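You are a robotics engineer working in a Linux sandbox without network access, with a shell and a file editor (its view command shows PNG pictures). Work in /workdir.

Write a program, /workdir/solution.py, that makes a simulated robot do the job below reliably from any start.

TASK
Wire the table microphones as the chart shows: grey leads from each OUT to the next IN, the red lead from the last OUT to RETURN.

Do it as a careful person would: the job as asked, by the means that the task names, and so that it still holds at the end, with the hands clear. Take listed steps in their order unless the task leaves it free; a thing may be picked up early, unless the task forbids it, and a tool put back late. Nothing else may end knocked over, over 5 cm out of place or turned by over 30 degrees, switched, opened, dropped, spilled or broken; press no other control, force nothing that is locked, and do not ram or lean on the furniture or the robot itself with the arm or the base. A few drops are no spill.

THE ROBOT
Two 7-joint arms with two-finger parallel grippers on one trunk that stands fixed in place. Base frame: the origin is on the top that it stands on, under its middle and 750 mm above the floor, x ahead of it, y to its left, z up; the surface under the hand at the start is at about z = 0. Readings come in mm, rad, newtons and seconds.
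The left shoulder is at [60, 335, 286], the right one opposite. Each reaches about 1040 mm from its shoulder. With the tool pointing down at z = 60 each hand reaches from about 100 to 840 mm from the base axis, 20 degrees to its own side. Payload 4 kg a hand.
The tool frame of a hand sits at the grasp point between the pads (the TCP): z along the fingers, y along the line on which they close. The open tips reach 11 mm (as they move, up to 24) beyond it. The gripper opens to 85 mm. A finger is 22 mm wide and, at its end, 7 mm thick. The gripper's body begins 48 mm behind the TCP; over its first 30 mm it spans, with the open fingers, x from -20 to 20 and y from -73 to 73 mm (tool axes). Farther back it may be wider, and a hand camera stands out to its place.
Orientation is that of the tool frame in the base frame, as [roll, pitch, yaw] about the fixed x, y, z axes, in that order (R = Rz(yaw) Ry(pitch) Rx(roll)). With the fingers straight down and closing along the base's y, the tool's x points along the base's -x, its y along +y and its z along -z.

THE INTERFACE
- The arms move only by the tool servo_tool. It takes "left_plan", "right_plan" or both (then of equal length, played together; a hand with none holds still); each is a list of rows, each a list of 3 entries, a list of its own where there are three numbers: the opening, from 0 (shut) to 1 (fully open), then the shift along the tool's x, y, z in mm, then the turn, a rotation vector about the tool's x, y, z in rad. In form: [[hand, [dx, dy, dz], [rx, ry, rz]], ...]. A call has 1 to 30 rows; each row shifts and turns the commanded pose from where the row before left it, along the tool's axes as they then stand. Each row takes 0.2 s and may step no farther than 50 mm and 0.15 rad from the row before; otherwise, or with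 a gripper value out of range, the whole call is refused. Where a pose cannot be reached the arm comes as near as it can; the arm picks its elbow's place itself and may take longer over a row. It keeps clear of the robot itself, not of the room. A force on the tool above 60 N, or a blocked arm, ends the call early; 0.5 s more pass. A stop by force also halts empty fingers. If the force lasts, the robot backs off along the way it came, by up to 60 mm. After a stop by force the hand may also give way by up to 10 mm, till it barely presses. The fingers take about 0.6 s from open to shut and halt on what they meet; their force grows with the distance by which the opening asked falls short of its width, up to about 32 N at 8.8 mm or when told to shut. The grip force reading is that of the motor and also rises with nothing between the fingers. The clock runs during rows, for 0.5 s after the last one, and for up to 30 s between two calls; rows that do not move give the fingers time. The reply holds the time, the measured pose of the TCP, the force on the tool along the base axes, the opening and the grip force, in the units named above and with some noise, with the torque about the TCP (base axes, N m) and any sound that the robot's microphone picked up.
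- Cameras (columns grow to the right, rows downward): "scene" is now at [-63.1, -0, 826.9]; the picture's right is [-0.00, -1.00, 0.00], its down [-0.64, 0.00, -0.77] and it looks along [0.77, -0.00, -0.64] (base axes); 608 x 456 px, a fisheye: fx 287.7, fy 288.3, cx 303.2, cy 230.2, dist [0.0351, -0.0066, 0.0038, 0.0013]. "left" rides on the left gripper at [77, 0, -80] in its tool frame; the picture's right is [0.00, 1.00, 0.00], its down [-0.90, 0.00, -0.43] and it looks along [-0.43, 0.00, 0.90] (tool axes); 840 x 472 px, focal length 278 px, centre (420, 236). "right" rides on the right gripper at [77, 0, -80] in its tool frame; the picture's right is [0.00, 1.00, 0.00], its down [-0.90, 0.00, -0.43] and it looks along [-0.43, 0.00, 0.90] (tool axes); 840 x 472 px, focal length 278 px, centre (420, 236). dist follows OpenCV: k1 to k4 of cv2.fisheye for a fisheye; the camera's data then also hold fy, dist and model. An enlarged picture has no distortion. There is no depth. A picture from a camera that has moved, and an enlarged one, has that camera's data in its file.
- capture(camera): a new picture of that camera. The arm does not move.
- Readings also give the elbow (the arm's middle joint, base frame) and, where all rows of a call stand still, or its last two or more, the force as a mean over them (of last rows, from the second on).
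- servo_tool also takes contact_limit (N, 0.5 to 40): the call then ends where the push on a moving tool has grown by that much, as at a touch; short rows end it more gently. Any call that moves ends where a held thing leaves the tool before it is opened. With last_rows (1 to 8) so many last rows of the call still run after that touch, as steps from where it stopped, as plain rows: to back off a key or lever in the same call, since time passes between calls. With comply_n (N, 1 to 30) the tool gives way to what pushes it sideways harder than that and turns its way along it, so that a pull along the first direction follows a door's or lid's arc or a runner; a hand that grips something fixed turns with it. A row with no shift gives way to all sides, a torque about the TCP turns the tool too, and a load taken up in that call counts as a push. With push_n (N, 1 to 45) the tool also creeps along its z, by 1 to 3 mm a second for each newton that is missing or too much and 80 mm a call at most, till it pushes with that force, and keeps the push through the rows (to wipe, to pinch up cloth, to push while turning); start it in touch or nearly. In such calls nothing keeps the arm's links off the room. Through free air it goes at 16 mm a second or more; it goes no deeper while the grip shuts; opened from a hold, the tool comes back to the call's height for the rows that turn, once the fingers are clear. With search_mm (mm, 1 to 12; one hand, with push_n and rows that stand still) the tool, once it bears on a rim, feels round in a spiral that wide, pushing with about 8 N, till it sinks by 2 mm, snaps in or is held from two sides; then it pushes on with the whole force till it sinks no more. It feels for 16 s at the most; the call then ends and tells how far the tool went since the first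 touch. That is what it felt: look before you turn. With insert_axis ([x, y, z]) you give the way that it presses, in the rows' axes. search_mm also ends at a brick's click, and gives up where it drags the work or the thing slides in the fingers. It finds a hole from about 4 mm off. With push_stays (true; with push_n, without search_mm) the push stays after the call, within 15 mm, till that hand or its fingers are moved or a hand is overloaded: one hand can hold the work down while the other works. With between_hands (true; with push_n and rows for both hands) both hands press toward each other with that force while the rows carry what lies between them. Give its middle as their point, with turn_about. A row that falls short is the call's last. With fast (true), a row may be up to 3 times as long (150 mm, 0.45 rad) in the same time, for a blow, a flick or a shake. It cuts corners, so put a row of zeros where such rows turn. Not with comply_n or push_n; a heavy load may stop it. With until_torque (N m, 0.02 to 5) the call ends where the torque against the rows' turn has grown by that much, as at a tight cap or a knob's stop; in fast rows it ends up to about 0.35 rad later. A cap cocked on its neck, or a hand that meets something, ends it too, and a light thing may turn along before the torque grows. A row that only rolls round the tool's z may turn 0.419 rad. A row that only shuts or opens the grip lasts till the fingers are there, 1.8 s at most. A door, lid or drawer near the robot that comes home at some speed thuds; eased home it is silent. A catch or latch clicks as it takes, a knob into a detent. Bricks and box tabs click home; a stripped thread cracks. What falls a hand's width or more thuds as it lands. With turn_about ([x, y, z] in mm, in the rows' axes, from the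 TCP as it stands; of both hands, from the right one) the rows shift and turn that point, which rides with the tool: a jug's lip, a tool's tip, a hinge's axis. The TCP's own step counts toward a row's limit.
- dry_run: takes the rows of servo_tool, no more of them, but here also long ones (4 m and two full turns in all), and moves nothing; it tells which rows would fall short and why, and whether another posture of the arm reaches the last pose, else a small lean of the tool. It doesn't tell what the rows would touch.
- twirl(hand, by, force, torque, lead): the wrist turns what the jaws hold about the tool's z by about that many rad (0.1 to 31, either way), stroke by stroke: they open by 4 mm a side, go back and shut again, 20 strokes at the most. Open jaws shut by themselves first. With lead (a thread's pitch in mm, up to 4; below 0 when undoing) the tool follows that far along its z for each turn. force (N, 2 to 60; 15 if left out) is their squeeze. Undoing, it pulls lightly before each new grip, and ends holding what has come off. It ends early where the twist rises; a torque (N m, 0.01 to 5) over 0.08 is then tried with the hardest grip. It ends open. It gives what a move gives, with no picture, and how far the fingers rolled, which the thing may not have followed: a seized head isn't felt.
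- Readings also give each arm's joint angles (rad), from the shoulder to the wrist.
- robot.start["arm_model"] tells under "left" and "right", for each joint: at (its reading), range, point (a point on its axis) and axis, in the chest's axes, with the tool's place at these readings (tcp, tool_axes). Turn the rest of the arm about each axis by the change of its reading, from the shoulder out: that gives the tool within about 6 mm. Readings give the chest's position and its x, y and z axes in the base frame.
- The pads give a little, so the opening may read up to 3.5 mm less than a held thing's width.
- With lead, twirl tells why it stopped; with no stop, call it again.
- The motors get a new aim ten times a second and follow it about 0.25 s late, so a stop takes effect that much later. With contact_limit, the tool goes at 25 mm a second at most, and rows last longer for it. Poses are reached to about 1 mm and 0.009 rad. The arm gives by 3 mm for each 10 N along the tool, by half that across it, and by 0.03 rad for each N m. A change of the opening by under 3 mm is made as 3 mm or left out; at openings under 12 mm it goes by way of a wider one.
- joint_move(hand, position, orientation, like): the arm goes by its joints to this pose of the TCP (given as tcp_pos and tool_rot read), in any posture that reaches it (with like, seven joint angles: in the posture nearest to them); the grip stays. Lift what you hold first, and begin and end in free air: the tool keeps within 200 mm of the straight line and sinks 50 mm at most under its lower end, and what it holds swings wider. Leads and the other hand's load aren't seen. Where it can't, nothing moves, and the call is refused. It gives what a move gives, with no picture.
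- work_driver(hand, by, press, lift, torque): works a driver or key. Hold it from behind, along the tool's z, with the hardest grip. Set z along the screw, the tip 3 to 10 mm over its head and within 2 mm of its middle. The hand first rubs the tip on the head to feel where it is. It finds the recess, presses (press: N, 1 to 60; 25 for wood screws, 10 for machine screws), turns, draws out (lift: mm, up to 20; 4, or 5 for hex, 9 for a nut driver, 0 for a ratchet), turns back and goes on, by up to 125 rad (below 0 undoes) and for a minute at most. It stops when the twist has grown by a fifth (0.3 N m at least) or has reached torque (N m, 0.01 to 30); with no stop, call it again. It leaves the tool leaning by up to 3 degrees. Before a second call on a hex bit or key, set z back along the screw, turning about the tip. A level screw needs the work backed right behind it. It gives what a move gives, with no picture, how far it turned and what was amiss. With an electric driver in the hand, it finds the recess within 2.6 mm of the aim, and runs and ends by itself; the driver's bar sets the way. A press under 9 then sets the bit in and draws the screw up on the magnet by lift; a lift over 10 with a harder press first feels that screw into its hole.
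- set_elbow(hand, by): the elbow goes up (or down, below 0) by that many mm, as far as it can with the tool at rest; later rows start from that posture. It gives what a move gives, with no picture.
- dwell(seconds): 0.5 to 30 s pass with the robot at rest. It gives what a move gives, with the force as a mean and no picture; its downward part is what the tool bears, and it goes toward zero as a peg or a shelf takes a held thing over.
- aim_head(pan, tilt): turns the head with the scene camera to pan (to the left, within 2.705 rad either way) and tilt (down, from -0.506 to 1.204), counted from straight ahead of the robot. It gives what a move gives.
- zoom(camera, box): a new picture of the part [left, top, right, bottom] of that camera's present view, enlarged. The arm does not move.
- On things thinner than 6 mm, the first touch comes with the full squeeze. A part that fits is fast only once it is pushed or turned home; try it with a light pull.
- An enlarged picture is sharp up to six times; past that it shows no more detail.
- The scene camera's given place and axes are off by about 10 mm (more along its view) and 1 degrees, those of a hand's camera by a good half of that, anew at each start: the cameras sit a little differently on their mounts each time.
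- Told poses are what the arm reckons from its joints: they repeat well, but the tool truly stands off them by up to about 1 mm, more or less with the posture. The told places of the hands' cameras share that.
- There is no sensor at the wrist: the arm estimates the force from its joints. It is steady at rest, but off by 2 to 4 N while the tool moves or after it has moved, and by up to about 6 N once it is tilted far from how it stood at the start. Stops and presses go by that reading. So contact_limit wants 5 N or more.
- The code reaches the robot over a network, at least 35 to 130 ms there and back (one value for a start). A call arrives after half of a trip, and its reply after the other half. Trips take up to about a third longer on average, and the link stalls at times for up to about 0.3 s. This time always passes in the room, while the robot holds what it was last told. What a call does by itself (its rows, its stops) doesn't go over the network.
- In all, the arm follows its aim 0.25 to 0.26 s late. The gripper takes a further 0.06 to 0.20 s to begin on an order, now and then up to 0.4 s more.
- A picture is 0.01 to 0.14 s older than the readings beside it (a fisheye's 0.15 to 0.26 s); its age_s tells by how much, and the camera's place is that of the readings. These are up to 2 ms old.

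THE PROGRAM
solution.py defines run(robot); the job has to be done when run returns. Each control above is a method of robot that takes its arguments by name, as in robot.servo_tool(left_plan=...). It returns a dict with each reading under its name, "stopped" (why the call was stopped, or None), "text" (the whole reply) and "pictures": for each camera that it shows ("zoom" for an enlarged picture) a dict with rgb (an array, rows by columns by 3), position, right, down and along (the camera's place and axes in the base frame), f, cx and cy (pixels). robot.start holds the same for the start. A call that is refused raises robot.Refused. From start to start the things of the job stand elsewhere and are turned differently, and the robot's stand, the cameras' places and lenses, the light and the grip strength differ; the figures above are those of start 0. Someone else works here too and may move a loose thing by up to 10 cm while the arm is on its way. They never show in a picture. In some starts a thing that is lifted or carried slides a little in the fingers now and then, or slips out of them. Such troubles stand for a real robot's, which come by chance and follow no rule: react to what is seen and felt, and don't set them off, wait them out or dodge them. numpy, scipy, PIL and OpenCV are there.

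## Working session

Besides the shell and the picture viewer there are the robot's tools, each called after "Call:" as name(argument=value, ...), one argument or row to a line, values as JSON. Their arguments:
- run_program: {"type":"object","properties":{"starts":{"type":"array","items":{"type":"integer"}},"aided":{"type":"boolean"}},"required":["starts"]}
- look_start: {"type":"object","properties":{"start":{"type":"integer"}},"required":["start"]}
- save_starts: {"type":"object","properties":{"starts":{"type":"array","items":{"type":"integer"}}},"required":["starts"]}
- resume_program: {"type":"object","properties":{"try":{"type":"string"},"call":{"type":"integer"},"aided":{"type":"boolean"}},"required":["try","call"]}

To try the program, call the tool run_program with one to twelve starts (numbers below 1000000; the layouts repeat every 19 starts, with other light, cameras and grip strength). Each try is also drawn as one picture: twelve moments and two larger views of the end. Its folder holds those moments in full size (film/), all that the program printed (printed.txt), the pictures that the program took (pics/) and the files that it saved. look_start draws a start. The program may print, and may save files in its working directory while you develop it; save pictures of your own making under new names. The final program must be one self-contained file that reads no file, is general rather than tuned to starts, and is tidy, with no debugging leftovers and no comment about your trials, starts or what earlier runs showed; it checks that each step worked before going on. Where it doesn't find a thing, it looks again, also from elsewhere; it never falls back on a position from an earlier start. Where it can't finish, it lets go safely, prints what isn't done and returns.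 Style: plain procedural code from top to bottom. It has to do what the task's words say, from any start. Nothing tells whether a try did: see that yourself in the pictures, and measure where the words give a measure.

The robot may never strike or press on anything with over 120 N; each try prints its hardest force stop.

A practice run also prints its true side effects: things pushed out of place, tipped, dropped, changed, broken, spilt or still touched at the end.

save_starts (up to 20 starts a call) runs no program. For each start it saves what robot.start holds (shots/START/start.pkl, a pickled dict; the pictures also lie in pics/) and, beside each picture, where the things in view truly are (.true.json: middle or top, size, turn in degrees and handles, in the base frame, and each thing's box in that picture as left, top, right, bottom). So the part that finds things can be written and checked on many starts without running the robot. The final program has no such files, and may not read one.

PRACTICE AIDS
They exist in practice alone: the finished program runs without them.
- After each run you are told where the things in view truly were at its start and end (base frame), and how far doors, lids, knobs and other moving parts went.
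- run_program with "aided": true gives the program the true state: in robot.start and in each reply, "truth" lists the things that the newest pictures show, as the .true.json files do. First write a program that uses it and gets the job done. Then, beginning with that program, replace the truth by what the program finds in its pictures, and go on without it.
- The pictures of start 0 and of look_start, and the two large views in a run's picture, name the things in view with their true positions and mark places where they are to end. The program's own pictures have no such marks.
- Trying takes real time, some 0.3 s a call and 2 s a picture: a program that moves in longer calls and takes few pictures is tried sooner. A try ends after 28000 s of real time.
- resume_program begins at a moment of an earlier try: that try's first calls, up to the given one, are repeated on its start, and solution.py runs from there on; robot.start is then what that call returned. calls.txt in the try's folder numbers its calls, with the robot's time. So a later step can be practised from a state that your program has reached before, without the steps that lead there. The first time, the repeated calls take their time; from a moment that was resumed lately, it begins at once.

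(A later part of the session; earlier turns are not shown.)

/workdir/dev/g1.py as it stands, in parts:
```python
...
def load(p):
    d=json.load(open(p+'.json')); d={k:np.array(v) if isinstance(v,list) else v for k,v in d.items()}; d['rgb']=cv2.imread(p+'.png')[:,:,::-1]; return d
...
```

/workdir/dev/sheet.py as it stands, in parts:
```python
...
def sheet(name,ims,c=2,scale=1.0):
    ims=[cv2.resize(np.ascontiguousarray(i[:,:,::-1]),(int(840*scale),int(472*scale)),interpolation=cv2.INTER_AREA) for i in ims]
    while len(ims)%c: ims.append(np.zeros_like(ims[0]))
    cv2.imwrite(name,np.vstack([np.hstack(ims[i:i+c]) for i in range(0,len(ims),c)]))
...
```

```bash
cd /workdir && cat dev/base.py && cat dev/e7.py && cat dump.py && cat dev/sheet.py
```

```text
import numpy as np, cv2, pickle
from scipy.spatial.transform import Rotation as Rot

S = {}

def note(reply):
    S['last'] = reply
    return reply

def pose(hand):
    r = S['last']
    return np.array(r[hand + '_tcp_pos'], float), Rot.from_euler('xyz', r[hand + '_tool_rot']).as_matrix()

def tool_axes(heading, lean=0.0):
    f = np.array([np.cos(heading), np.sin(heading), 0.0])
    z = np.array([0, 0, -1.0]) * np.cos(lean) + f * np.sin(lean)
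    x = -f * np.cos(lean) + np.array([0, 0, -1.0]) * np.sin(lean)
    return np.column_stack([x, np.cross(z, x), z])

def rows_to(p0, R0, p1, R1, grip, step=45.0, turn=0.14):
    rv = Rot.from_matrix(R0.T @ R1).as_rotvec()
    n = int(max(1, np.ceil(np.linalg.norm(p1 - p0) / step), np.ceil(np.linalg.norm(rv) / turn)))
    rows = []
    for i in range(n):
        R = R0 @ Rot.from_rotvec(rv * i / n).as_matrix()
        rows.append([grip, (R.T @ (p1 - p0) / n).tolist(), (rv / n).tolist()])
    return rows

def move(robot, hand, p, R, grip, step=45.0, **kw):
    p0, R0 = pose(hand)
    rows = rows_to(p0, R0, np.array(p, float), R, grip, step)
    for i in range(0, len(rows), 30):
        r = note(robot.servo_tool(**{hand + '_plan': rows[i:i + 30]}, **kw))
        if r['stopped']:
            break
    return r

def show(tag, hand):
    r = S['last']
    print(tag, r['time_s'], r['stopped'], r[hand+'_tcp_pos'], r[hand+'_tool_rot'], 'F', r[hand+'_contact_force'], 'T', r[hand+'_ft_torque'], 'w', r[hand+'_grip_width'], r[hand+'_gripper_force'], 'q', r[hand+'_joint angles'])

import json
LOG = []
def shot(robot, hand, box=None, tag=''):
    if box is None:
        pic = robot.capture(camera=hand)['pictures'][hand]
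    else:
        pic = robot.zoom(camera=hand, box=[float(v) for v in box])['pictures']['zoom']
    p, R = pose(hand)
    LOG.append(dict(pic=pic, p=p, R=R, hand=hand, tag=tag, w=S['last'][hand + '_grip_width']))
    return pic

def save():
    pickle.dump(LOG, open('log.pkl', 'wb'))

CAM_P = np.array([77.0, 0, -80.0])
CAM_R = np.array([[0, 1, 0], [-0.9026, 0, -0.4305], [-0.4305, 0, 0.9026]])
def pix_of(hand, X):
    p, R = pose(hand)
    c = CAM_R @ (R.T @ (np.array(X, float) - p) - CAM_P)
    return 420 + 277.8 * c[0] / c[2], 236 + 277.8 * c[1] / c[2], c[2]

def zoom_at(robot, hand, X, width, tag=''):
    u, v, d = pix_of(hand, X)
    w = min(840, max(140, 277.8 * width / d)); h = w * 472 / 840
    l = np.clip(u - w / 2, 0, 840 - w); t = np.clip(v - h / 2, 0, 472 - h)
    return shot(robot, hand, [l, t, l + w, t + h], tag)

def settle(robot, hand, p, R, grip, n=3):
    for i in range(n):
        move(robot, hand, p, R, grip)
        p1, R1 = pose(hand)
        print('   err', np.round(p1 - p, 2), np.round(Rot.from_matrix(R1 @ R.T).as_rotvec(), 4))
def vec(h): return np.array([np.cos(h), np.sin(h), 0.0])
CMD = {}
def go(robot, hand, p, R, grip, step=45.0, tail=0):
    p0, R0 = CMD.get(hand) or pose(hand)
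    rows = rows_to(p0, R0, np.array(p, float), R, grip, step) + [[grip, [0,0,0], [0,0,0]]] * tail
    for i in range(0, len(rows), 30):
        r = note(robot.servo_tool(**{hand + '_plan': rows[i:i + 30]}))
    CMD[hand] = (np.array(p, float), R)
    p1, R1 = pose(hand)
    print('  d', np.round(p - p0), 'err', np.round(p1 - p, 2), np.round(1000 * Rot.from_matrix(R1 @ R.T).as_rotvec()), r['stopped'])
def run(robot):
    note(robot.start)
    t = [t for t in robot.start['truth'] if t['name'].startswith('yellow')][0]
    hb = np.radians(t['yaw'] + 90); T = np.array(t['centre']) - 82.5 * vec(hb); T[2] = 30
    hand = 'left'
    famA = abs(np.sin(hb)) > .7
    p, R = pose('right'); go(robot, 'right', [330, -260, 420], R, 1.0)
    R = tool_axes(hb, 0.0)
    if famA:
        note(robot.joint_move(hand='left', position=(T - 170 * vec(hb) + [0,0,200]).tolist(), orientation=Rot.from_matrix(R).as_euler('xyz').tolist()))
    go(robot, hand, T - 190 * vec(hb) + [0,0,50], R, 1.0, tail=2)
    shot(robot, hand, [220, 230, 620, 455], 'fingers')
    go(robot, hand, T - 190 * vec(hb) + [0,0,50], R, 0.18, tail=4)
    shot(robot, hand, [320, 230, 520, 400], 'fingers')
    for dh, lean, dist, z in [(0, 0.8, 80, 90), (0, 0.25, 70, 70), (0.5, 0.6, 80, 80), (0.5, 0.1, 80, 70), (-0.4, 0.6, 80, 80), (-0.4, 0.1, 80, 70), (0, 0.5, 150, 120)]:
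        h = hb + dh + (0 if famA else 0.2)
        p = T - dist * vec(h); p[2] = z
        go(robot, hand, p, tool_axes(h, lean), 1.0, tail=3)
        zoom_at(robot, hand, T, 150, 'mic1')
    LOG[-1]['box'] = (T, hb)
    if t['centre'][0] in (467.0, 477.0):
        p = T - 100 * vec(hb) + [0, 0, 40]; R = tool_axes(hb, 0.25)
        for k in range(2):
            go(robot, hand, p + [0, 0, 30], R, 0.2)
            go(robot, hand, p, R, 0.2)
            go(robot, hand, p, R, 0.2, tail=3)
            for j in range(1, 5):
                go(robot, hand, p + vec(hb) * 8 * j, R, 0.2, step=[8, 2][k])
            for j in range(1, 5):
                go(robot, hand, p + vec(hb) * 32 + [0, 0, 0.5 * j], R, 0.2)
    save()
import json,pickle
for s in range(19):
    seen={}
    for c in ['scene','left','right']:
        for t in json.load(open(f'shots/{s}/pics/000_{c}.true.json'))['things']:
            seen[(t['name'],tuple(t['centre']))]=t
    d=pickle.load(open(f'shots/{s}/start.pkl','rb'))
    print('==',s,d['left_tcp_pos'],d['right_tcp_pos'],d['head pan, tilt'],d['chest position'],d['pictures']['scene']['position'],d['pictures']['left']['f'],d['pictures']['right']['f'])
    out=[]
    for k,t in seen.items():
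        if 'lead' in t['name']: continue
        out.append(f"{t['name'].replace(' table microphone','').replace(' plug','P')}{tuple(int(v) for v in t['centre'][:2])}y{int(t['yaw'])}"+(f" z{t['centre'][2]} t{t['tilt']}" if 'plug' in t['name'] and (t['centre'][2]!=7 or t['tilt']!=90) else '')+(str(t['size']) if 'contr' in t['name'] and s<3 else ''))
    print('  '.join(out))
import sys,pickle,cv2,numpy as np
def sheet(name,ims,c=2,scale=1.0):
    ims=[cv2.resize(np.ascontiguousarray(i[:,:,::-1]),(int(840*scale),int(472*scale)),interpolation=cv2.INTER_AREA) for i in ims]
    while len(ims)%c: ims.append(np.zeros_like(ims[0]))
    cv2.imwrite(name,np.vstack([np.hstack(ims[i:i+c]) for i in range(0,len(ims),c)]))
if __name__=='__main__':
    L=pickle.load(open(sys.argv[1]+'/log.pkl','rb'))
    idx=eval(sys.argv[2]) if len(sys.argv)>2 else range(len(L))
    c=int(sys.argv[3]) if len(sys.argv)>3 else 2
    sheet('/workdir/pics/a.png',[L[i]['pic']['rgb'] for i in idx],c,min(1.0,1.8/c))
```

```bash
cd /workdir && python dump.py; cat dev/e5.py; cat dev/e6.py; cat dev/k1.py; cat dev/g1.py
```

```text
== 0 [421.9, 182.2, 323.2] [361.9, -101.7, 354.2] [0.0, 0.693] [-0.0, 0.0, 285.6] [-63.1  -0.  826.9] 277.8 277.8
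greyP(591, 24)y-176  greyP(501, 18)y-176  greyP(466, 96)y-149  greyP(389, 49)y-149  greyP(243, 61)y-178  greyP(153, 58)y-178  redP(754, 43)y172  redP(130, 131)y172  green(296, -133)y179  yellow(467, -134)y172  wiring chart(376, -333)y179  blue(138, -127)y173
== 1 [494.8, 224.5, 289.1] [439.1, -136.8, 291.8] [0.101, 1.012] [-0.0, 0.1, 285.9] [-83.4   7.8 799. ] 277.8 277.8
greyP(607, 26)y164  greyP(520, 50)y164  greyP(451, 12)y178  greyP(361, 15)y178  greyP(242, 56)y-159  greyP(158, 25)y-159  redP(766, 155)y-175  redP(138, 102)y-175 z7.0 t89  yellow(480, -149)y-179  wiring chart(397, -339)y-180  green(307, -144)y-179  control unit(678, -145)y-165[160.0, 130.0, 78.0]
== 2 [417.7, 192.5, 362.1] [408.9, -210.8, 292.4] [0.054, 1.025] [-0.1, -0.0, 285.8] [-84.2   4.1 798. ] 277.8 277.8
greyP(278, 235)y-65  greyP(316, 153)y-65  greyP(314, 56)y-95  greyP(306, -34)y-95  greyP(254, -156)y-97  greyP(244, -245)y-97  redP(360, 210)y-85  redP(418, -417)y-85  green(488, -147)y-90  blue(488, -322)y-89  control unit(488, 225)y-80[160.0, 130.0, 78.0]  yellow(477, 24)y-95
== 3 [494.0, 340.3, 330.2] [425.0, -175.0, 281.5] [-0.29, 1.201] [0.1, 0.0, 286.0] [-101.2  -17.5  785.9] 277.8 277.8
greyP(638, 20)y145  greyP(565, 73)y145  greyP(416, 10)y157  greyP(333, 46)y157  greyP(275, 111)y-151  greyP(197, 67)y-151  redP(703, 16)y169  redP(85, 138)y169  wiring chart(410, -331)y-179  yellow(489, -139)y-175  green(303, -138)y177  control unit(664, -130)y-180
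== 4 [416.1, 196.0, 335.4] [369.1, -75.2, 373.4] [0.0, 0.773] [0.1, -0.0, 286.0] [-6.730e+01  1.000e-01  8.193e+02] 277.8 277.8
greyP(632, 13)y-169  greyP(544, -4)y-169  greyP(466, 38)y153  greyP(385, 78)y153  greyP(311, 102)y-160 z7.0 t89  greyP(226, 73)y-161  redP(737, 47)y-179  redP(107, 34)y-179  green(289, -144)y174  yellow(469, -147)y178  wiring chart(400, -335)y180  blue(132, -127)y180
== 5 [412.7, 202.8, 367.8] [365.2, -90.4, 352.5] [0.34, 0.834] [-0.1, -0.1, 285.8] [-76.   29.7 813.7] 277.8 277.8
greyP(669, -2)y166  greyP(582, 19)y166  greyP(464, 81)y175  greyP(374, 88)y175  greyP(228, 39)y-157  greyP(145, 4)y-157  redP(725, 63)y177  redP(96, 93)y177  green(297, -134)y-177  yellow(456, -140)y-176  wiring chart(413, -331)y179  blue(131, -133)y-178
== 6 [410.8, 207.4, 344.1] [438.1, -141.8, 341.8] [-0.037, 0.887] [0.0, 0.0, 285.8] [-74.3  -3.  809.1] 277.8 277.8
greyP(618, 32)y173  greyP(529, 43)y173  greyP(454, 49)y153  greyP(378, 97)y153  greyP(300, 1)y178  greyP(210, 5)y178  redP(687, 17)y176  redP(58, 58)y176  yellow(475, -151)y176  wiring chart(400, -335)y180  green(320, -131)y-177  control unit(645, -129)y-175
== 7 [410.4, 206.8, 356.7] [435.8, -146.8, 319.1] [0.691, 1.054] [0.0, 0.0, 285.8] [-103.3   47.   795.8] 277.8 277.8
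greyP(671, -9)y-179  greyP(581, -10)y-179  greyP(451, -12)y174  greyP(362, -3)y174  greyP(313, 78)y-178  greyP(223, 75)y-178  redP(751, 87)y171  redP(128, 181)y171  wiring chart(408, -333)y179  yellow(475, -138)y180  green(314, -140)y-176  control unit(648, -118)y179
== 8 [462.8, 283.8, 354.7] [436.3, -143.8, 344.7] [0.07, 1.038] [0.1, 0.1, 285.7] [-85.3   5.2 796.9] 277.8 277.8
greyP(663, 28)y-164  greyP(576, 4)y-164  greyP(448, 41)y-154  greyP(367, 2)y-154  greyP(286, 18)y-167  greyP(198, -2)y-167  redP(738, 116)y-171  redP(116, 19)y-171  wiring chart(400, -335)y180  yellow(475, -128)y177  green(303, -138)y180  control unit(664, -138)y174
== 9 [402.7, 221.9, 293.0] [432.1, -157.1, 312.9] [-0.267, 0.798] [-0.2, -0.3, 285.8] [-71.9 -24.  817.1] 277.8 277.8
greyP(578, -11)y179  greyP(488, -9)y179  greyP(438, 51)y-153  greyP(357, 11)y-153  greyP(256, -1)y179  greyP(166, 0)y180  redP(714, -19)y173  redP(88, 53)y173  wiring chart(398, -331)y179  yellow(470, -146)y178  green(309, -136)y-178  control unit(652, -134)y179
== 10 [471.3, 270.8, 333.3] [443.9, -119.9, 285.2] [-0.36, 0.738] [0.1, -0.2, 285.8] [-71.4 -33.2 822.6] 277.8 277.8
greyP(593, 34)y-157  greyP(510, -1)y-157  greyP(474, 91)y172 z7.0 t89  greyP(385, 102)y172 z7.0 t88  greyP(295, 74)y161 z7.0 t88  greyP(210, 104)y162 z7.0 t89  redP(787, -39)y177  redP(158, -5)y177  yellow(470, -141)y172  wiring chart(405, -334)y-179  green(303, -138)y180  control unit(668, -127)y179
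== 11 [413.7, 200.7, 315.1] [485.6, -244.6, 308.9] [0.11, 0.705] [-0.0, 0.0, 285.7] [-64.3  10.6 825.7] 277.8 277.8
greyP(279, 166)y-82 z7.0 t89  greyP(309, 57)y-97 z7.0 t88  greyP(324, 10)y-88  greyP(325, -84)y-91  greyP(324, -132)y-99  greyP(303, -218)y-99 z7.0 t89  redP(416, 333)y-95  redP(363, -295)y-95  blue(492, -297)y-93  control unit(462, 221)y-90  green(483, -122)y-94  yellow(496, 31)y-90
== 12 [413.2, 202.1, 361.4] [424.4, -177.5, 276.7] [-0.323, 0.852] [-0.1, 0.0, 285.8] [-76.5 -27.9 812.2] 277.8 277.8
greyP(664, 42)y-160  greyP(579, 11)y-160  greyP(470, 22)y158  greyP(387, 56)y158  greyP(328, 16)y175  greyP(238, 24)y175  redP(751, 91)y-178  redP(122, 73)y-178  wiring chart(370, -339)y179  yellow(479, -141)y178  green(316, -141)y-174  control unit(661, -133)y-166
== 13 [414.3, 199.5, 347.1] [439.5, -135.9, 271.4] [0.412, 1.15] [-0.0, -0.2, 285.6] [-99.7  26.4 789.1] 277.8 277.8
greyP(723, -16)y173  greyP(634, -5)y173  greyP(550, 24)y-168  greyP(462, 6)y-168  greyP(371, 32)y155  greyP(289, 69)y156  redP(820, 62)y180  redP(190, 65)y180  yellow(515, -138)y176  green(352, -141)y-176  wiring chart(564, -335)y-179  blue(176, -142)y174
== 14 [408.6, 210.2, 286.0] [425.4, -174.0, 337.2] [-0.389, 0.859] [0.1, -0.0, 285.8] [-78.9 -33.2 811.6] 277.8 277.8
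greyP(591, -1)y175  greyP(501, 7)y175  greyP(448, 71)y-177  greyP(358, 67)y-177  greyP(245, 20)y179  greyP(155, 22)y179  redP(768, 138)y-178  redP(138, 114)y-178  wiring chart(400, -335)y180  yellow(474, -139)y179  green(298, -130)y177  control unit(678, -119)y-173
== 15 [437.2, 142.5, 349.7] [436.9, -142.9, 289.9] [-0.065, 0.714] [-0.1, 0.1, 285.7] [-64.3  -6.2 824.9] 277.8 277.8
greyP(346, 127)y-86  greyP(353, 37)y-88  greyP(274, 31)y-102  greyP(252, -60)y-104 z7.0 t88  greyP(305, -178)y-103  greyP(311, -255)y-94  redP(346, 224)y-88  redP(360, -406)y-91  green(478, -146)y-96  blue(485, -311)y-85  yellow(493, 32)y-91  control unit(471, 204)y-99
== 16 [446.6, 310.9, 370.9] [426.8, -172.8, 337.8] [0.433, 0.873] [-0.0, -0.1, 285.8] [-81.2  36.4 810.5] 277.8 277.8
greyP(633, 52)y-166  greyP(545, 31)y-166  greyP(460, 62)y-141  greyP(399, 0)y-141 z7.0 t87  greyP(337, -16)y169  greyP(248, -11)y170  redP(805, 18)y168  redP(190, 154)y168  wiring chart(405, -337)y-179  yellow(469, -132)y172  green(303, -138)y180  control unit(664, -110)y-177
== 17 [433.2, 154.9, 277.9] [490.8, -233.5, 322.9] [0.176, 1.168] [0.1, -0.1, 285.8] [-96.8  11.2 787.9] 277.8 277.8
greyP(340, 188)y-99  greyP(326, 99)y-99  greyP(297, 15)y-66  greyP(333, -68)y-66  greyP(264, -142)y-77  greyP(284, -230)y-77  redP(317, 243)y-93  redP(288, -386)y-93  control unit(455, 223)y-88  yellow(484, 23)y-92  blue(474, -297)y-87  green(488, -147)y-90
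== 18 [413.5, 201.2, 364.9] [425.4, -173.7, 335.7] [0.464, 1.189] [-0.0, 0.1, 285.7] [-104.2   27.9  786.6] 277.8 277.8
greyP(697, 36)y147  greyP(633, 84)y152  greyP(544, 96)y-154 z7.0 t89  greyP(461, 51)y-153  greyP(314, 54)y166  greyP(227, 76)y166  redP(796, 0)y169  redP(170, 86)y172  wiring chart(447, -329)y178  green(344, -124)y-178  yellow(512, -123)y-179  blue(192, -125)y178
def extra(r):
    return [l for l in r['text'].split('\n') if not l.startswith(('left_', 'right_', 'left joints', 'right joints', 'time', 'chest', 'head'))]
def run(robot):
    note(robot.dwell(seconds=0.5))
    o = np.array([478.8, -52.9, 0]); hb = -1.699; f = vec(hb); rr = vec(hb - np.pi/2)
    p1, R1 = pose('left')
    move(robot, 'left', [480, 190, 130], tool_axes(-np.pi/2, 0.8), 1.0)
    shot(robot, 'left', tag='look')
    Rh = tool_axes(hb + np.pi, 0.0)
    spot = o - rr * 45 + f * 55 + [0, 0, 66 + 24]
    note(robot.servo_tool(right_plan=[[0.0, [0,0,0], [0,0,0]]]))
    r = note(robot.joint_move(hand='right', position=(spot + [0, 0, 220]).tolist(), orientation=Rot.from_matrix(Rh).as_euler('xyz').tolist())); show('jm', 'right')
    move(robot, 'right', spot + [0, 0, 60], Rh, 0.0); show('above', 'right')
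    shot(robot, 'right', tag='holder')
    move(robot, 'right', spot + [0, 0, 10], Rh, 0.0); show('above', 'right')
    r = move(robot, 'right', spot + [0, 0, -8], Rh, 0.0, step=3, contact_limit=6); show('touch', 'right'); print(extra(r))
    r = note(robot.servo_tool(right_plan=[[0.0, [0,0,0], [0,0,0]]]*5, push_n=18, push_stays=True)); show('push', 'right'); print(extra(r))
    zoom_at(robot, 'left', spot + [0,0,80], 500, 'side')
    move(robot, 'left', [330, 90, 150], tool_axes(-np.pi/2+0.7, 0.8), 1.0)
    zoom_at(robot, 'left', spot + [0,0,80], 500, 'side')
    move(robot, 'left', [480, 100, 100], tool_axes(-np.pi/2, 0.25), 0.4)
    lean = 0.25
    p0, R0 = pose('left')
    for ln in (0, 0.1, 0.25, 0.4):
        R = tool_axes(hb, ln); s = np.array([511.5, -57.1, 30]); P = s - vec(hb) * 15 - R[:, 2] * 23
        print(ln, robot.dry_run(left_plan=rows_to(p0, R0, P, R, 0.18, 20))['text'])
    for c, hp, s, hs in [([499.3, 7.8, 6.5], np.radians(-126), [511.5, -57.1, 30], -1.699)]:
        c = np.array(c); s = np.array(s)
        R = tool_axes(hp, lean)
        tipc = c - vec(hp) * 3; tipc[2] = 4.5
        p = tipc - R[:, 2] * 23
        move(robot, 'left', p + [0, 0, 40], R, 0.4)
        settle(robot, 'left', p, R, 0.4, 1); show('down', 'left')
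        note(robot.servo_tool(left_plan=[[0.0, [0,0,0], [0,0,0]]]*2)); show('shut', 'left')
        p1, R1 = pose('left')
        tip = R1.T @ (c + vec(hp) * 24.5 - p1); tip[1] = 0
        move(robot, 'left', p + [0, 0, 35], R, 0.0); show('up', 'left')
        R = tool_axes(hs, lean)
        p = s - vec(hs) * 12 - R @ tip
        settle(robot, 'left', p, R, 0.0, 1); show('front', 'left')
        zoom_at(robot, 'left', s - vec(hs) * 20, 80, 'front')
        p = s - vec(hs) * 2 - R @ tip
        settle(robot, 'left', p, R, 0.0, 1); show('near', 'left'); show('holder', 'right')
        shot(robot, 'right', tag='holder')
        for i, st in enumerate([1.5]*18 + [-2]*12):
            r = note(robot.servo_tool(left_plan=[[0.0, (R.T @ vec(hs) * st).tolist(), [0,0,0]]] + [[0.0, [0,0,0], [0,0,0]]]*2))
            p1, R1 = pose('left'); d = p1 + R1 @ tip - s
            print(i, 'depth', round(d @ vec(hs), 2), 'lat', round(d @ vec(hs - np.pi/2), 2), round(d[2], 2), 'F', round(np.dot(r['left_contact_force'], vec(hs)), 1), r['left_contact_force'], r['right_contact_force'], r['stopped'], extra(r))
        note(robot.servo_tool(left_plan=[[0.4, [0,0,0], [0,0,0]]]*2)); show('open', 'left')
        p1, R1 = pose('left')
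        move(robot, 'left', p1 - R1[:, 2] * 100, R1, 1.0)
        shot(robot, 'left', tag='after')
    save()
def run(robot):
    note(robot.dwell(seconds=0.5))
    move(robot, 'left', [590, 60, 200], tool_axes(-np.pi/2, 0.25), 1.0)
    move(robot, 'left', [470, 200, 300], tool_axes(-np.pi/2, 0.8), 1.0)
    p, R = pose('right')
    for k in range(3):
        move(robot, 'right', [470, -80, 340-k*0], tool_axes(-k*np.pi/2, 0), 0.0 if k != 1 else 0.4)
        if k == 0: move(robot, 'left', [470, 200, 470], tool_axes(-np.pi/2, 1.125), 1.0)
        note(robot.dwell(seconds=0.5))
        zoom_at(robot, 'left', [470, -80, 440], 600, 'hand'); LOG[-1]['other'] = pose('right')
    move(robot, 'right', [350, -200, 400], tool_axes(-np.pi/2, 0), 0.0)
    move(robot, 'left', [560, 120, 300], tool_axes(-np.pi/2, 0.5), 1.0)
    move(robot, 'left', [630, -30, 220], tool_axes(-np.pi/2-0.9, 0.7), 1.0)
    note(robot.dwell(seconds=0.5))
    shot(robot, 'left', tag='neck')
    save()
import pickle,numpy as np,glob,cv2
from scipy.spatial.transform import Rotation as Rot
np.set_printoptions(precision=2,suppress=True,linewidth=200)
for s in range(0,19,2):
    d=pickle.load(open(f'shots/{s}/start.pkl','rb'))
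    o=[]
    for c in ('left','right'):
        R=Rot.from_euler('xyz',d[c+'_tool_rot']).as_matrix(); pic=d['pictures'][c]
        o+=[R.T@(pic['position']-d[c+'_tcp_pos']),1000*(R.T@pic['along']), np.array(d[c+'_tcp_pos'])-np.array(d['arm_model'][c]['tcp'])-d['chest position']]
    print(s,*o)
for run in ('008','005'):
  for l in pickle.load(open(glob.glob(f'runs/{run}*/log.pkl')[0],'rb')):
    pic=l['pic']; print(run,l['tag'],l['R'].T@(pic['position']-l['p']),1000*l['R'].T@pic['along'])
ims=[pickle.load(open(f'shots/{s}/start.pkl','rb'))['pictures'][c]['rgb'][260:460,200:640,::-1] for s in (0,1,2,3,4,5) for c in('left','right')]
cv2.imwrite('pics/a.png',np.vstack([np.hstack(ims[i:i+4]) for i in range(0,12,4)]))
import pickle,cv2,numpy as np,json
from scipy.spatial.transform import Rotation as Rot
L=pickle.load(open('runs/004_start0/log.pkl','rb'))
cam=np.array([-3.936,-2.318,-4.203,0.001,-0.002,-0.003])
def proj(pic,X,cam=cam):
    Rc=np.array([pic['right'],pic['down'],pic['along']])
    c=(X-pic['position'])@Rc.T
    c=(c-cam[:3])@Rot.from_rotvec(cam[3:]).as_matrix()
    return np.stack([pic['f']*c[...,0]/c[...,2]+pic['cx']-.5,pic['f']*c[...,1]/c[...,2]+pic['cy']-.5],-1)
def load(p):
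    d=json.load(open(p+'.json')); d={k:np.array(v) if isinstance(v,list) else v for k,v in d.items()}; d['rgb']=cv2.imread(p+'.png')[:,:,::-1]; return d
def rect(pic,o,a,b,ra,rb,k=4):
    A,B=np.meshgrid(np.arange(ra[0],ra[1],1/k),np.arange(rb[1],rb[0],-1/k))
    q=proj(pic,o+A[...,None]*a+B[...,None]*b).astype(np.float32)
    im=cv2.remap(np.ascontiguousarray(pic['rgb'][:,:,::-1]),q[...,0],q[...,1],cv2.INTER_LINEAR)
    im=np.clip(im*1.5,0,255).astype(np.uint8)
    for x in range(ra[0],ra[1],10):
        cv2.line(im,((x-ra[0])*k,0),((x-ra[0])*k,12),(0,255,0)); 
        if x%20==0: cv2.putText(im,str(x),((x-ra[0])*k-10,24),0,.4,(0,255,0))
    for y in range(rb[0],rb[1],10):
        cv2.line(im,(0,(rb[1]-y)*k),(12,(rb[1]-y)*k),(0,255,0)); cv2.putText(im,str(y),(14,(rb[1]-y)*k+4),0,.4,(0,255,0))
    return im
up=np.array([0,0,1.])
rows=[]
top=load('runs/003_start0/pics/003_left')
for o,h,tag in(([478.8,-52.9,0],-1.699,'mic1'),([660.5,-85.9,0],-1.392,'ctl')):
    o=np.array(o); f=np.array([np.cos(h),np.sin(h),0]); r=np.array([f[1],-f[0],0])
    v=[l for l in L if l['tag']==tag][0]
    a=rect(v['pic'],o,r,up,(-100,100),(-40,110))
    b=rect(top,o+up*66,r,f,(-100,100),(-10,140))
    rows.append(np.hstack([a,b]))
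cv2.imwrite('pics/a.png',np.vstack(rows))
```

```bash
cd /workdir && python - <<'E'
import cv2,numpy as np
ims=[cv2.imread(f'shots/{s}/pics/000_scene.png') for s in range(19)]
ims.append(np.zeros_like(ims[0]))
ims=[i[60:456,60:548] for i in ims]
cv2.imwrite('pics/a.png',np.vstack([np.hstack(ims[i:i+4]) for i in range(0,20,4)]))
E
cat shots/0/pics/000_scene.true.json | head -c 3000
```

```text
{"time_s": 0.0, "things": [{"name": "short grey lead", "centre": [541.0, 98.0, 3.0], "corners": [[594.0, 120.0, 2.0], [486.0, 110.0, 2.0], [500.0, 40.0, 7.0], [589.0, 47.0, 7.0]], "top_z": 7.0, "box": [263, 281, 288, 311]}, {"name": "grey plug", "centre": [591.0, 24.0, 7.0], "size": [15.0, 13.0, 49.0], "yaw": -176.0, "tilt": 90, "foot_top_z": [0.0, 13.0], "box": [287, 281, 301, 286]}, {"name": "grey plug", "centre": [501.0, 18.0, 7.0], "size": [15.0, 13.0, 49.0], "yaw": -176.0, "tilt": 90, "foot_top_z": [0.0, 13.0], "box": [288, 301, 302, 307]}, {"name": "short grey lead", "centre": [387.0, 139.0, 3.0], "corners": [[425.0, 182.0, 2.0], [333.0, 125.0, 2.0], [377.0, 68.0, 7.0], [454.0, 115.0, 7.0]], "top_z": 7.0, "box": [243, 316, 278, 351]}, {"name": "grey plug", "centre": [466.0, 96.0, 7.0], "size": [15.0, 13.0, 49.0], "yaw": -149.0, "tilt": 90, "foot_top_z": [0.0, 13.0], "box": [264, 308, 278, 316]}, {"name": "grey plug", "centre": [389.0, 49.0, 7.0], "size": [15.0, 13.0, 49.0], "yaw": -149.0, "tilt": 90, "foot_top_z": [0.0, 13.0], "box": [277, 328, 292, 338]}, {"name": "short grey lead", "centre": [200.0, 137.0, 3.0], "corners": [[253.0, 159.0, 2.0], [146.0, 149.0, 2.0], [152.0, 81.0, 7.0], [242.0, 84.0, 7.0]], "top_z": 7.0, "box": [237, 369, 272, 412]}, {"name": "grey plug", "centre": [243.0, 61.0, 7.0], "size": [15.0, 13.0, 49.0], "yaw": -178.0, "tilt": 90, "foot_top_z": [0.0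, 13.0], "box": [270, 374, 288, 380]}, {"name": "grey plug", "centre": [153.0, 58.0, 7.0], "size": [15.0, 13.0, 49.0], "yaw": -178.0, "tilt": 90, "foot_top_z": [0.0, 13.0], "box": [269, 404, 287, 410]}, {"name": "long red lead", "centre": [459.0, 207.0, 2.0], "corners": [[164.0, 251.0, 2.0], [134.0, 153.0, 7.0], [758.0, 66.0, 7.0], [762.0, 162.0, 2.0]], "top_z": 7.0, "box": [198, 247, 286, 415]}, {"name": "red plug", "centre": [754.0, 43.0, 7.0], "size": [15.0, 13.0, 49.0], "yaw": 172.0, "tilt": 90, "foot_top_z": [0.0, 13.0]}, {"name": "red plug", "centre": [130.0, 131.0, 7.0], "size": [15.0, 13.0, 49.0], "yaw": 172.0, "tilt": 90, "foot_top_z": [0.0, 13.0], "box": [242, 409, 261, 417]}, {"name": "green table microphone", "centre": [296.0, -133.0, 126.0], "size": [130.0, 165.0, 251.0], "yaw": 179.0, "tilt": 0, "foot_top_z": [0.0, 251.0], "box": [316, 323, 394, 381]}, {"name": "yellow table microphone", "centre": [467.0, -134.0, 126.0], "size": [130.0, 165.0, 251.0], "yaw": 172.0, "tilt": 0, "foot_top_z": [0.0, 251.0], "box": [314, 272, 381, 331]}, {"name": "wiring chart", "centre": [376.0, -333.0, 133.0], "size": [420.0, 164.0, 266.0], "yaw": 179.0, "tilt": 0, "foot_top_z": [0.0, 266.0], "box": [368, 231, 492, 396]}, {"name": "blue table microphone", "centre": [138.0, -127.0, 126.0], "size": [130.0, 165.0, 251.0], "yaw": 173.0, "tilt": 0, "foot_top_z": [0.0, 251.0], "box": [314, 375, 406, 436]}]}
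```

View /workdir/pics/a.png

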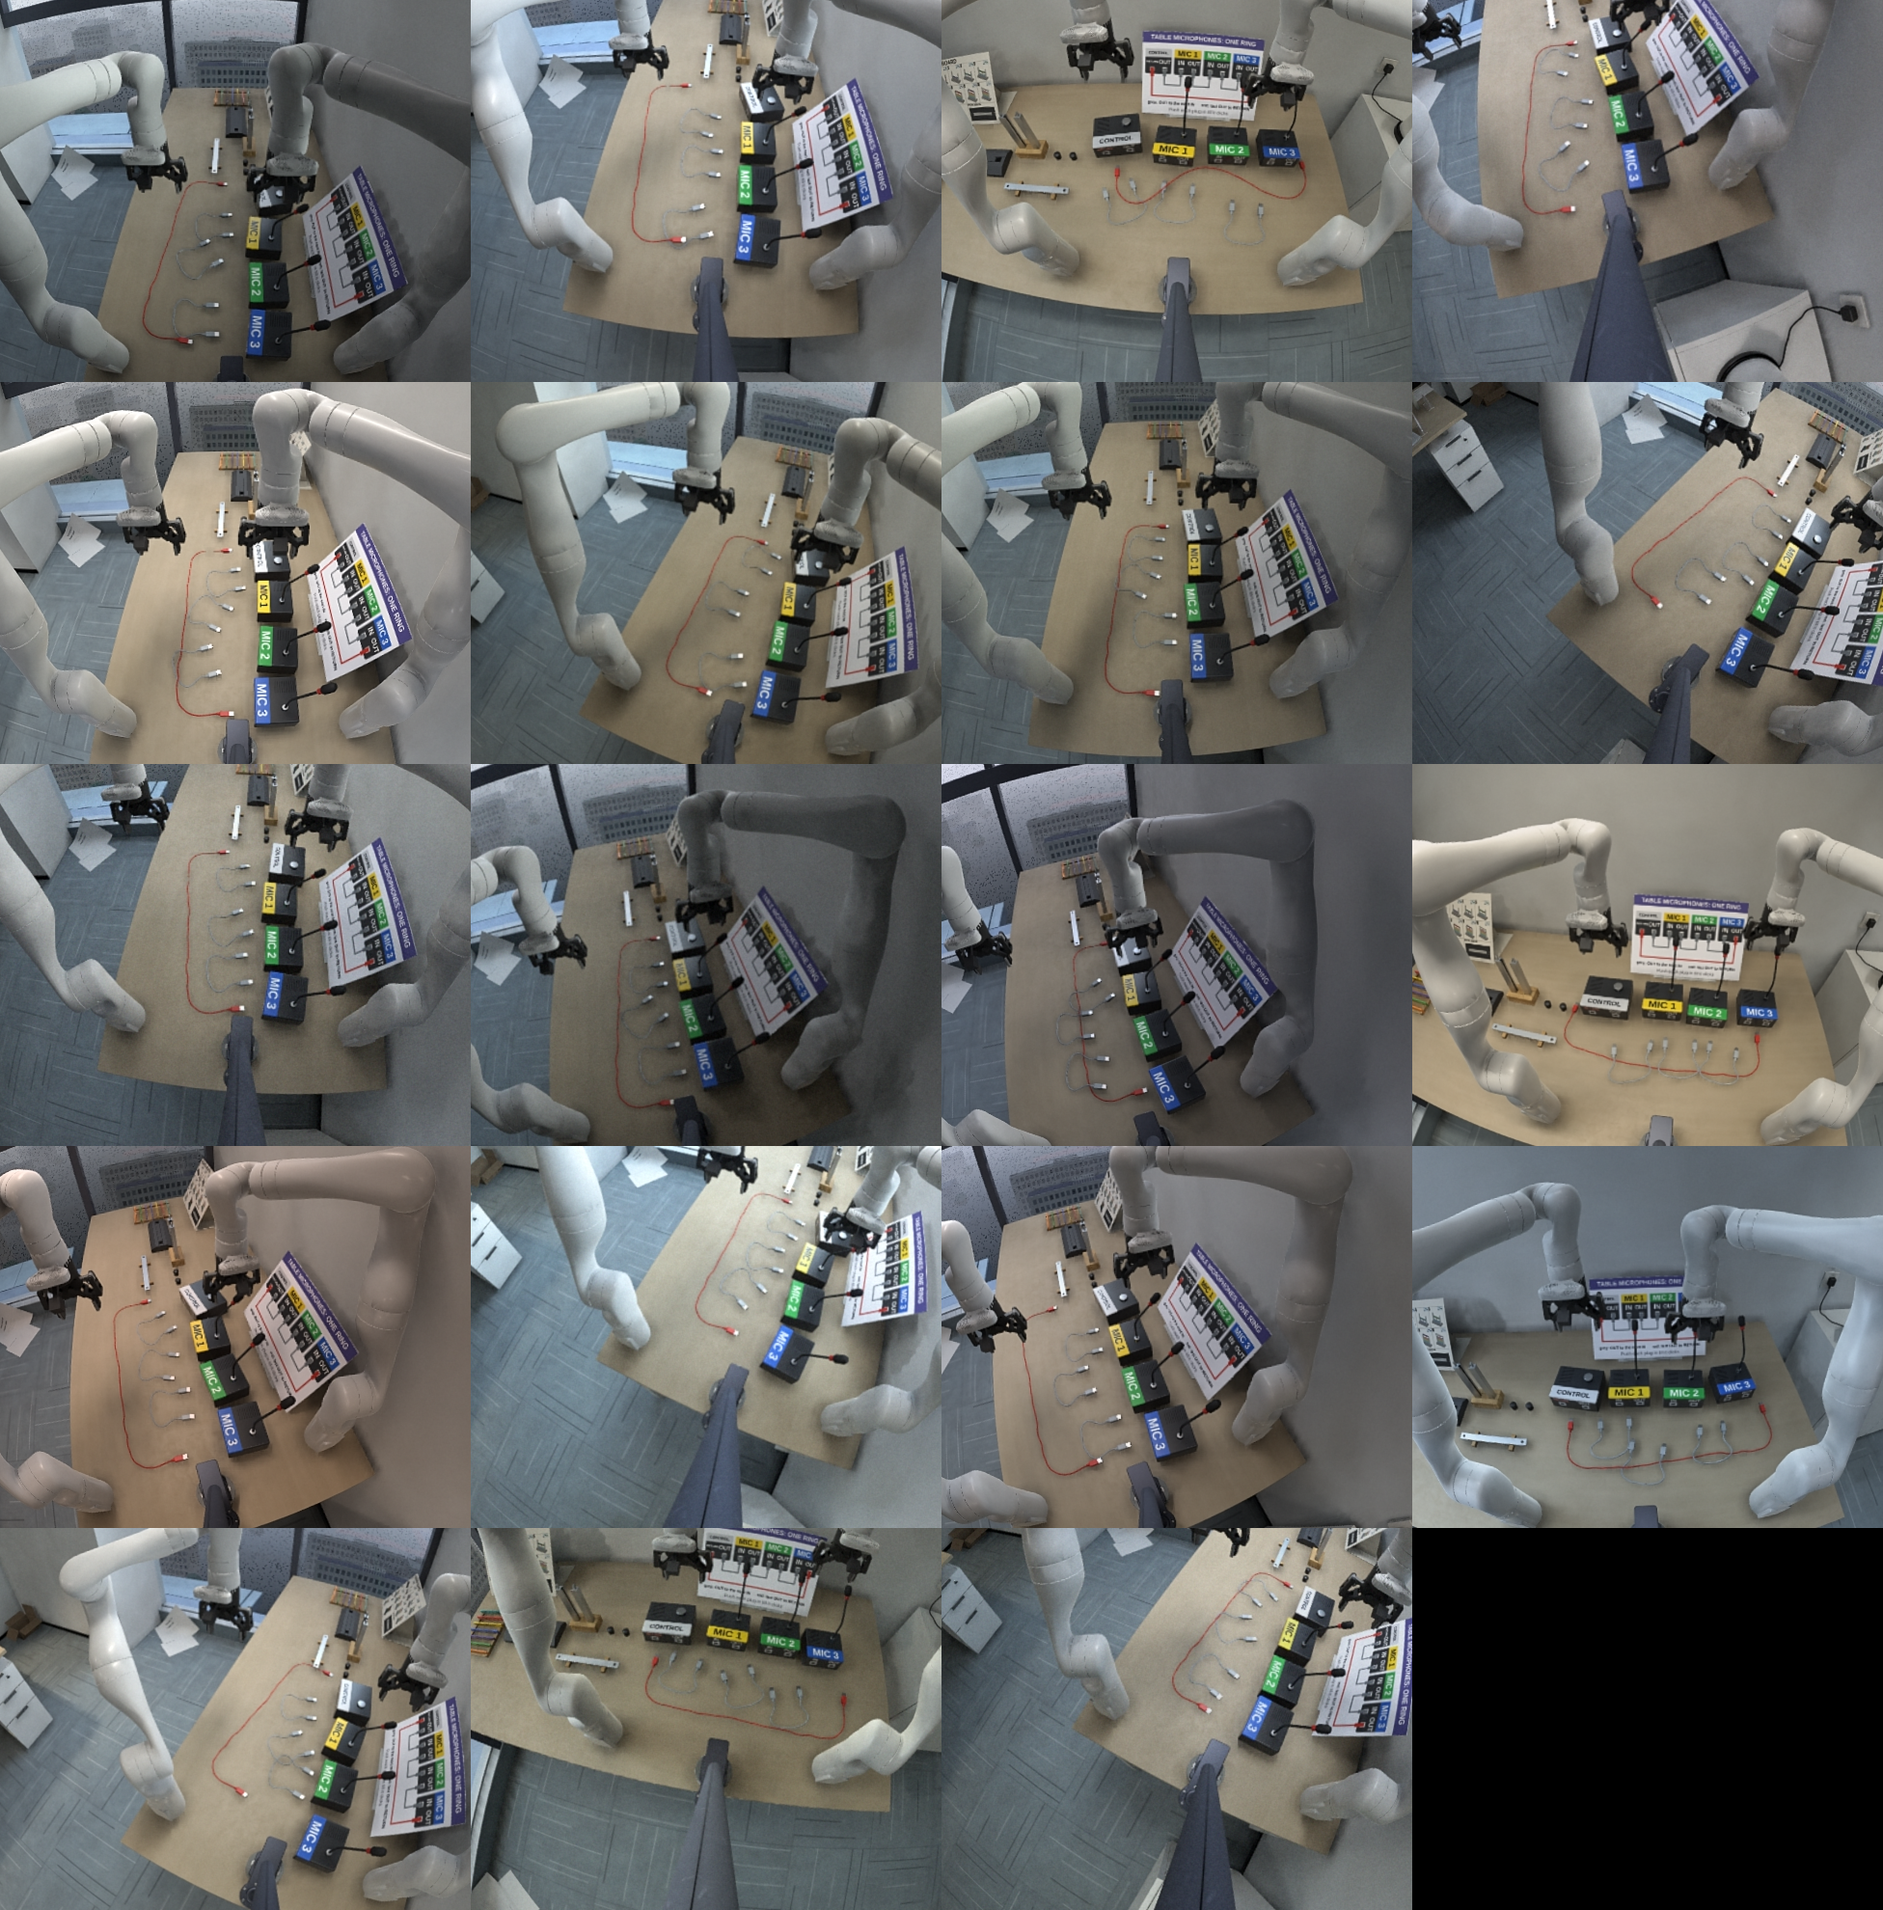

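```bash
cd /workdir && df -h . | tail -1; ls runs/009_start2 runs/009_start2/pics; cat runs/009_start2/calls.txt | head -8; python - <<'E'
import pickle,numpy as np
np.set_printoptions(precision=2,suppress=True,linewidth=200)
d=pickle.load(open('shots/0/start.pkl','rb'))
print(d.keys())
for h in ('left','right'):
    m=d['arm_model'][h]
    print(h,m.keys())
    for k,v in m.items(): print(k,v)
E
cat runs/007_start0/printed.txt | head -30 | cut -c1-400
```

```text
/dev/vda        252G  1.7G   80G   3% /
runs/009_start2:
calls.txt
film
film.png
log.pkl
pics
printed.txt
solution.py

runs/009_start2/pics:
000_left.json
000_left.png
000_right.json
000_right.png
000_scene.json
000_scene.png
003_zoom.json
003_zoom.png
006_zoom.json
006_zoom.png
008_zoom.json
008_zoom.png
010_zoom.json
010_zoom.png
013_zoom.json
013_zoom.png
015_zoom.json
015_zoom.png
018_zoom.json
018_zoom.png
020_zoom.json
020_zoom.png
023_zoom.json
023_zoom.png
1 1.6 s servo_tool
2 4.4 s servo_tool
3 4.5 s zoom
4 6.8 s servo_tool
5 6.9 s zoom
6 9.3 s servo_tool
7 9.4 s zoom
8 11.6 s servo_tool
dict_keys(['stopped', 'text', 'time_s', 'left_tcp_pos', 'left_tool_rot', 'left_contact_force', 'left_ft_torque', 'left_grip_width', 'left_gripper_force', 'left_joint angles', 'left_elbow', 'right_tcp_pos', 'right_tool_rot', 'right_contact_force', 'right_ft_torque', 'right_grip_width', 'right_gripper_force', 'right_joint angles', 'right_elbow', 'chest position', 'chest axes', 'head pan, tilt', 'pictures', 'arm_model'])
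left dict_keys(['at', 'range', 'point', 'axis', 'slides', 'tcp', 'tool_axes'])
at [0.01763, 0.23091, -0.46548, 1.5701, 0.10524, 1.36432, 2.64871]
range [[-3.05433, 3.05433], [-2.19911, 2.19911], [-3.05433, 3.05433], [0.03491, 2.53073], [-3.05433, 3.05433], [-2.04204, 2.04204], [-3.05433, 3.05433]]
point [[60.0, 330.0, -128.3], [60.1, 335.4, 0.0], [108.4, 340.9, 204.8], [153.6, 334.4, 410.3], [330.4, 232.0, 368.4], [421.7, 182.7, 346.9], [421.8, 182.5, 179.4]]
axis [[0.0, 0.0, -1.0], [0.0175, 0.9998, 0.0], [0.2289, -0.004, 0.9734], [0.4525, 0.8858, -0.1028], [0.862, -0.464, -0.2038], [0.474, 0.8805, 0.0001], [0.0012, -0.0005, -1.0]]
slides [False, False, False, False, False, False, False]
tcp [421.9, 182.4, 37.4]
tool_axes [[-1.0, 0.0009, -0.0012], [0.0009, 1.0, -0.0005], [0.0012, -0.0005, -1.0]]
right dict_keys(['at', 'range', 'point', 'axis', 'slides', 'tcp', 'tool_axes'])
at [0.36041, 0.17645, -0.3454, 1.52315, 0.05952, 1.45246, 2.43439]
range [[-3.05433, 3.05433], [-2.19911, 2.19911], [-3.05433, 3.05433], [0.03491, 2.53073], [-3.05433, 3.05433], [-2.04204, 2.04204], [-3.05433, 3.05433]]
point [[60.0, -330.0, -128.3], [61.9, -335.0, 0.0], [98.7, -328.0, 207.2], [129.1, -310.1, 414.6], [282.3, -170.7, 390.4], [362.1, -102.1, 377.9], [361.9, -102.0, 210.5]]
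axis [[0.0, 0.0, 1.0], [-0.3527, 0.9357, 0.0], [-0.1642, -0.0619, -0.9845], [-0.6437, 0.763, 0.0594], [-0.7544, -0.6457, 0.1181], [-0.6502, 0.7598, 0.0004], [0.0003, -0.0002, 1.0]]
slides [False, False, False, False, False, False, False]
tcp [361.9, -101.9, 68.4]
tool_axes [[-1.0, -0.0007, 0.0003], [-0.0007, 1.0, 0.0002], [-0.0003, 0.0002, -1.0]]
jm 65.8 None [515.7, -112.9, 310.5] [-3.14, 0.002, -1.698] F [0.2, 0.0, -0.8] T [-0.05, -0.06, -0.09] w 0.0 24.4 q [0.915, 0.557, 0.857, 1.248, -0.412, 1.51, -1.812]
above 67.3 None [516.1, -114.4, 149.4] [3.14, -0.002, -1.7] F [-0.1, -0.6, 0.8] T [0.08, 0.04, -0.01] w 0.0 24.7 q [0.904, 0.709, 0.787, 1.557, -0.541, 1.108, -1.689]
above 68.4 None [517.2, -113.0, 100.8] [3.141, -0.002, -1.7] F [1.1, 0.0, 0.7] T [0.05, 0.08, -0.11] w 0.0 24.6 q [0.88, 0.775, 0.74, 1.606, -0.595, 1.0, -1.649]
touch 70.3 stopped in row 6 (right hand): the force on the tool changed by as much as was asked; the commanded pose now lies on the row's line, as far along as the tool got [516.7, -112.6, 89.7] [3.14, -0.002, -1.7] F [-0.2, -0.4, 1.3] T [0.03, 0.15, 0.0] w 0.0 22.1 q [0.874, 0.791, 0.728, 1.616, -0.607, 0.976, -1.642]
["stopped in row 6 (right hand): the force on the tool changed by as much as was asked; the commanded pose now lies on the row's line, as far along as the tool got"]
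push 71.9 None [516.9, -112.5, 89.6] [3.141, 0.0, -1.699] F [-5.5, -2.2, 18.2] T [-0.07, 0.26, 0.02] w 0.0 21.2 q [0.873, 0.791, 0.726, 1.616, -0.607, 0.974, -1.639]
[]
0 left hand would fall short: row 7, 8 (row 7: the arm would meet the other arm; short by 6.0 mm and 0.017 rad; no clear posture reaches the last pose from here; it does with the tool turned by [-0.035, -0.262, 0.0] rad about the base axes)
0.1 every row is in reach
0.25 every row is in reach
0.4 every row is in reach
   err [ 0.69 -0.53  1.22] [-0.0072 -0.0015  0.0049]
down 79.3 None [505.1, 14.3, 28.0] [3.136, 0.255, 0.946] F [0.9, 0.4, -0.8] T [-0.15, 0.15, 0.04] w 34.4 0.0 q [0.489, 0.894, 0.03, 1.463, -0.368, 0.857, -1.162]
shut 80.7 None [504.7, 14.8, 27.7] [3.138, 0.255, 0.946] F [0.5, 0.3, -0.7] T [-0.1, 0.05, 0.06] w 15.3 31.3 q [0.489, 0.892, 0.03, 1.464, -0.368, 0.855, -1.162]
up 81.4 None [503.8, 15.2, 61.9] [-3.14, 0.247, 0.937] F [-0.3, 0.1, -1.9] T [0.01, 0.05, 0.07] w 15.3 32.4 q [0.503, 0.838, 0.045, 1.445, -0.349, 0.932, -1.189]
   err [ 0.22  0.04 -1.16] [-0.0028  0.0019  0.004 ]
front 82.8 None [517.5, -12.2, 50.2] [-3.14, 0.253, 1.447] F [0.4, 2.5, -1.9] T [-0.49, 0.03, 0.25] w 15.3 32.0 q [0.602, 0.834, 0.152, 1.511, -0.511, 0.771, -1.588]
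   err [-0.4  -0.44  0.94] [ 0.0018 -0.0018 -0.0002]
near 83.7 None [515.6, -22.6, 52.3] [3.14, 0.248, 1.442] F [-0.4, 1.6, -2.5] T [-0.37, 0.04, 0.24] w 15.3 31.4 q [0.628, 0.838, 0.161, 1.492, -0.503, 0.782, -1.613]
holder 83.7 None [517.0, -112.4, 89.6] [-3.141, 0.0, -1.7] F [-5.2, -2.0, 18.1] T [-0.06, 0.29, -0.02] w 0.0 21.9 q [0.873, 0.791, 0.726, 1.616, -0.607, 0.974, -1.641]
0 depth -0.09 lat -0.37 0.54 F -1.5 [-0.2, 1.5, -1.9] [-5.3, -2.0, 18.0] None []
1 depth 1.04 lat -0.21 0.64 F -1.6 [-0.2, 1.6, -2.3] [-5.3, -2.0, 18.1] None []
2 depth 2.38 lat -0.06 0.0 F -4.1 [-0.8, 4.2, -3.3] [-5.2, -2.0, 18.1] None []
3 depth 2.87 lat 0.17 -0.06 F -4.8 [-0.4, 4.9, -3.7] [-5.2, -2.0, 18.0] None []
4 depth 3.55 lat 0.39 0.0 F -6.1 [-1.1, 6.3, -2.1] [-5.1, -2.0, 18.0] None []
5 depth 4.29 lat 0.42 0.0 F -7.1 [-0.7, 7.2, -2.8] [-5.2, -2.0, 18.0] None []
6 depth 6.66 lat 0.3 -0.1 F -5.1 [-0.5, 5.2, -2.4] [-5.1, -2.0, 18.0] None []
7 depth 7.34 lat 0.43 -0.26 F -7.5 [-1.0, 7.7, -1.4] [-5.1, -2.0, 17.9] None []
8 depth 7.69 lat 0.37 -0.33 F -8.8 [-1.6, 9.1, -0.8] [-5.1, -2.0, 17.9] None []
9 depth 7.99 lat 0.53 -0.06 F -10.4 [-1.9, 10.7, -0.2] [-5.1, -2.1, 17.9] None []
```

```bash
cd /workdir && python - <<'E'
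import pickle,sys
sys.path.insert(0,'dev')
from sheet import sheet
L=pickle.load(open('runs/007_start0/log.pkl','rb'))
M=pickle.load(open('runs/005_start0/log.pkl','rb'))
print([l['tag'] for l in L],[l['tag'] for l in M])
sheet('pics/a.png',[l['pic']['rgb'] for l in L[:7]]+[l['pic']['rgb'] for l in M[:5]],3,0.7)
E
```

```text
['look', 'holder', 'side', 'side', 'front', 'holder', 'after'] ['pre', 'pre', 'held', 'front', 'front', 'near', 'in', 'after', 'after']
```

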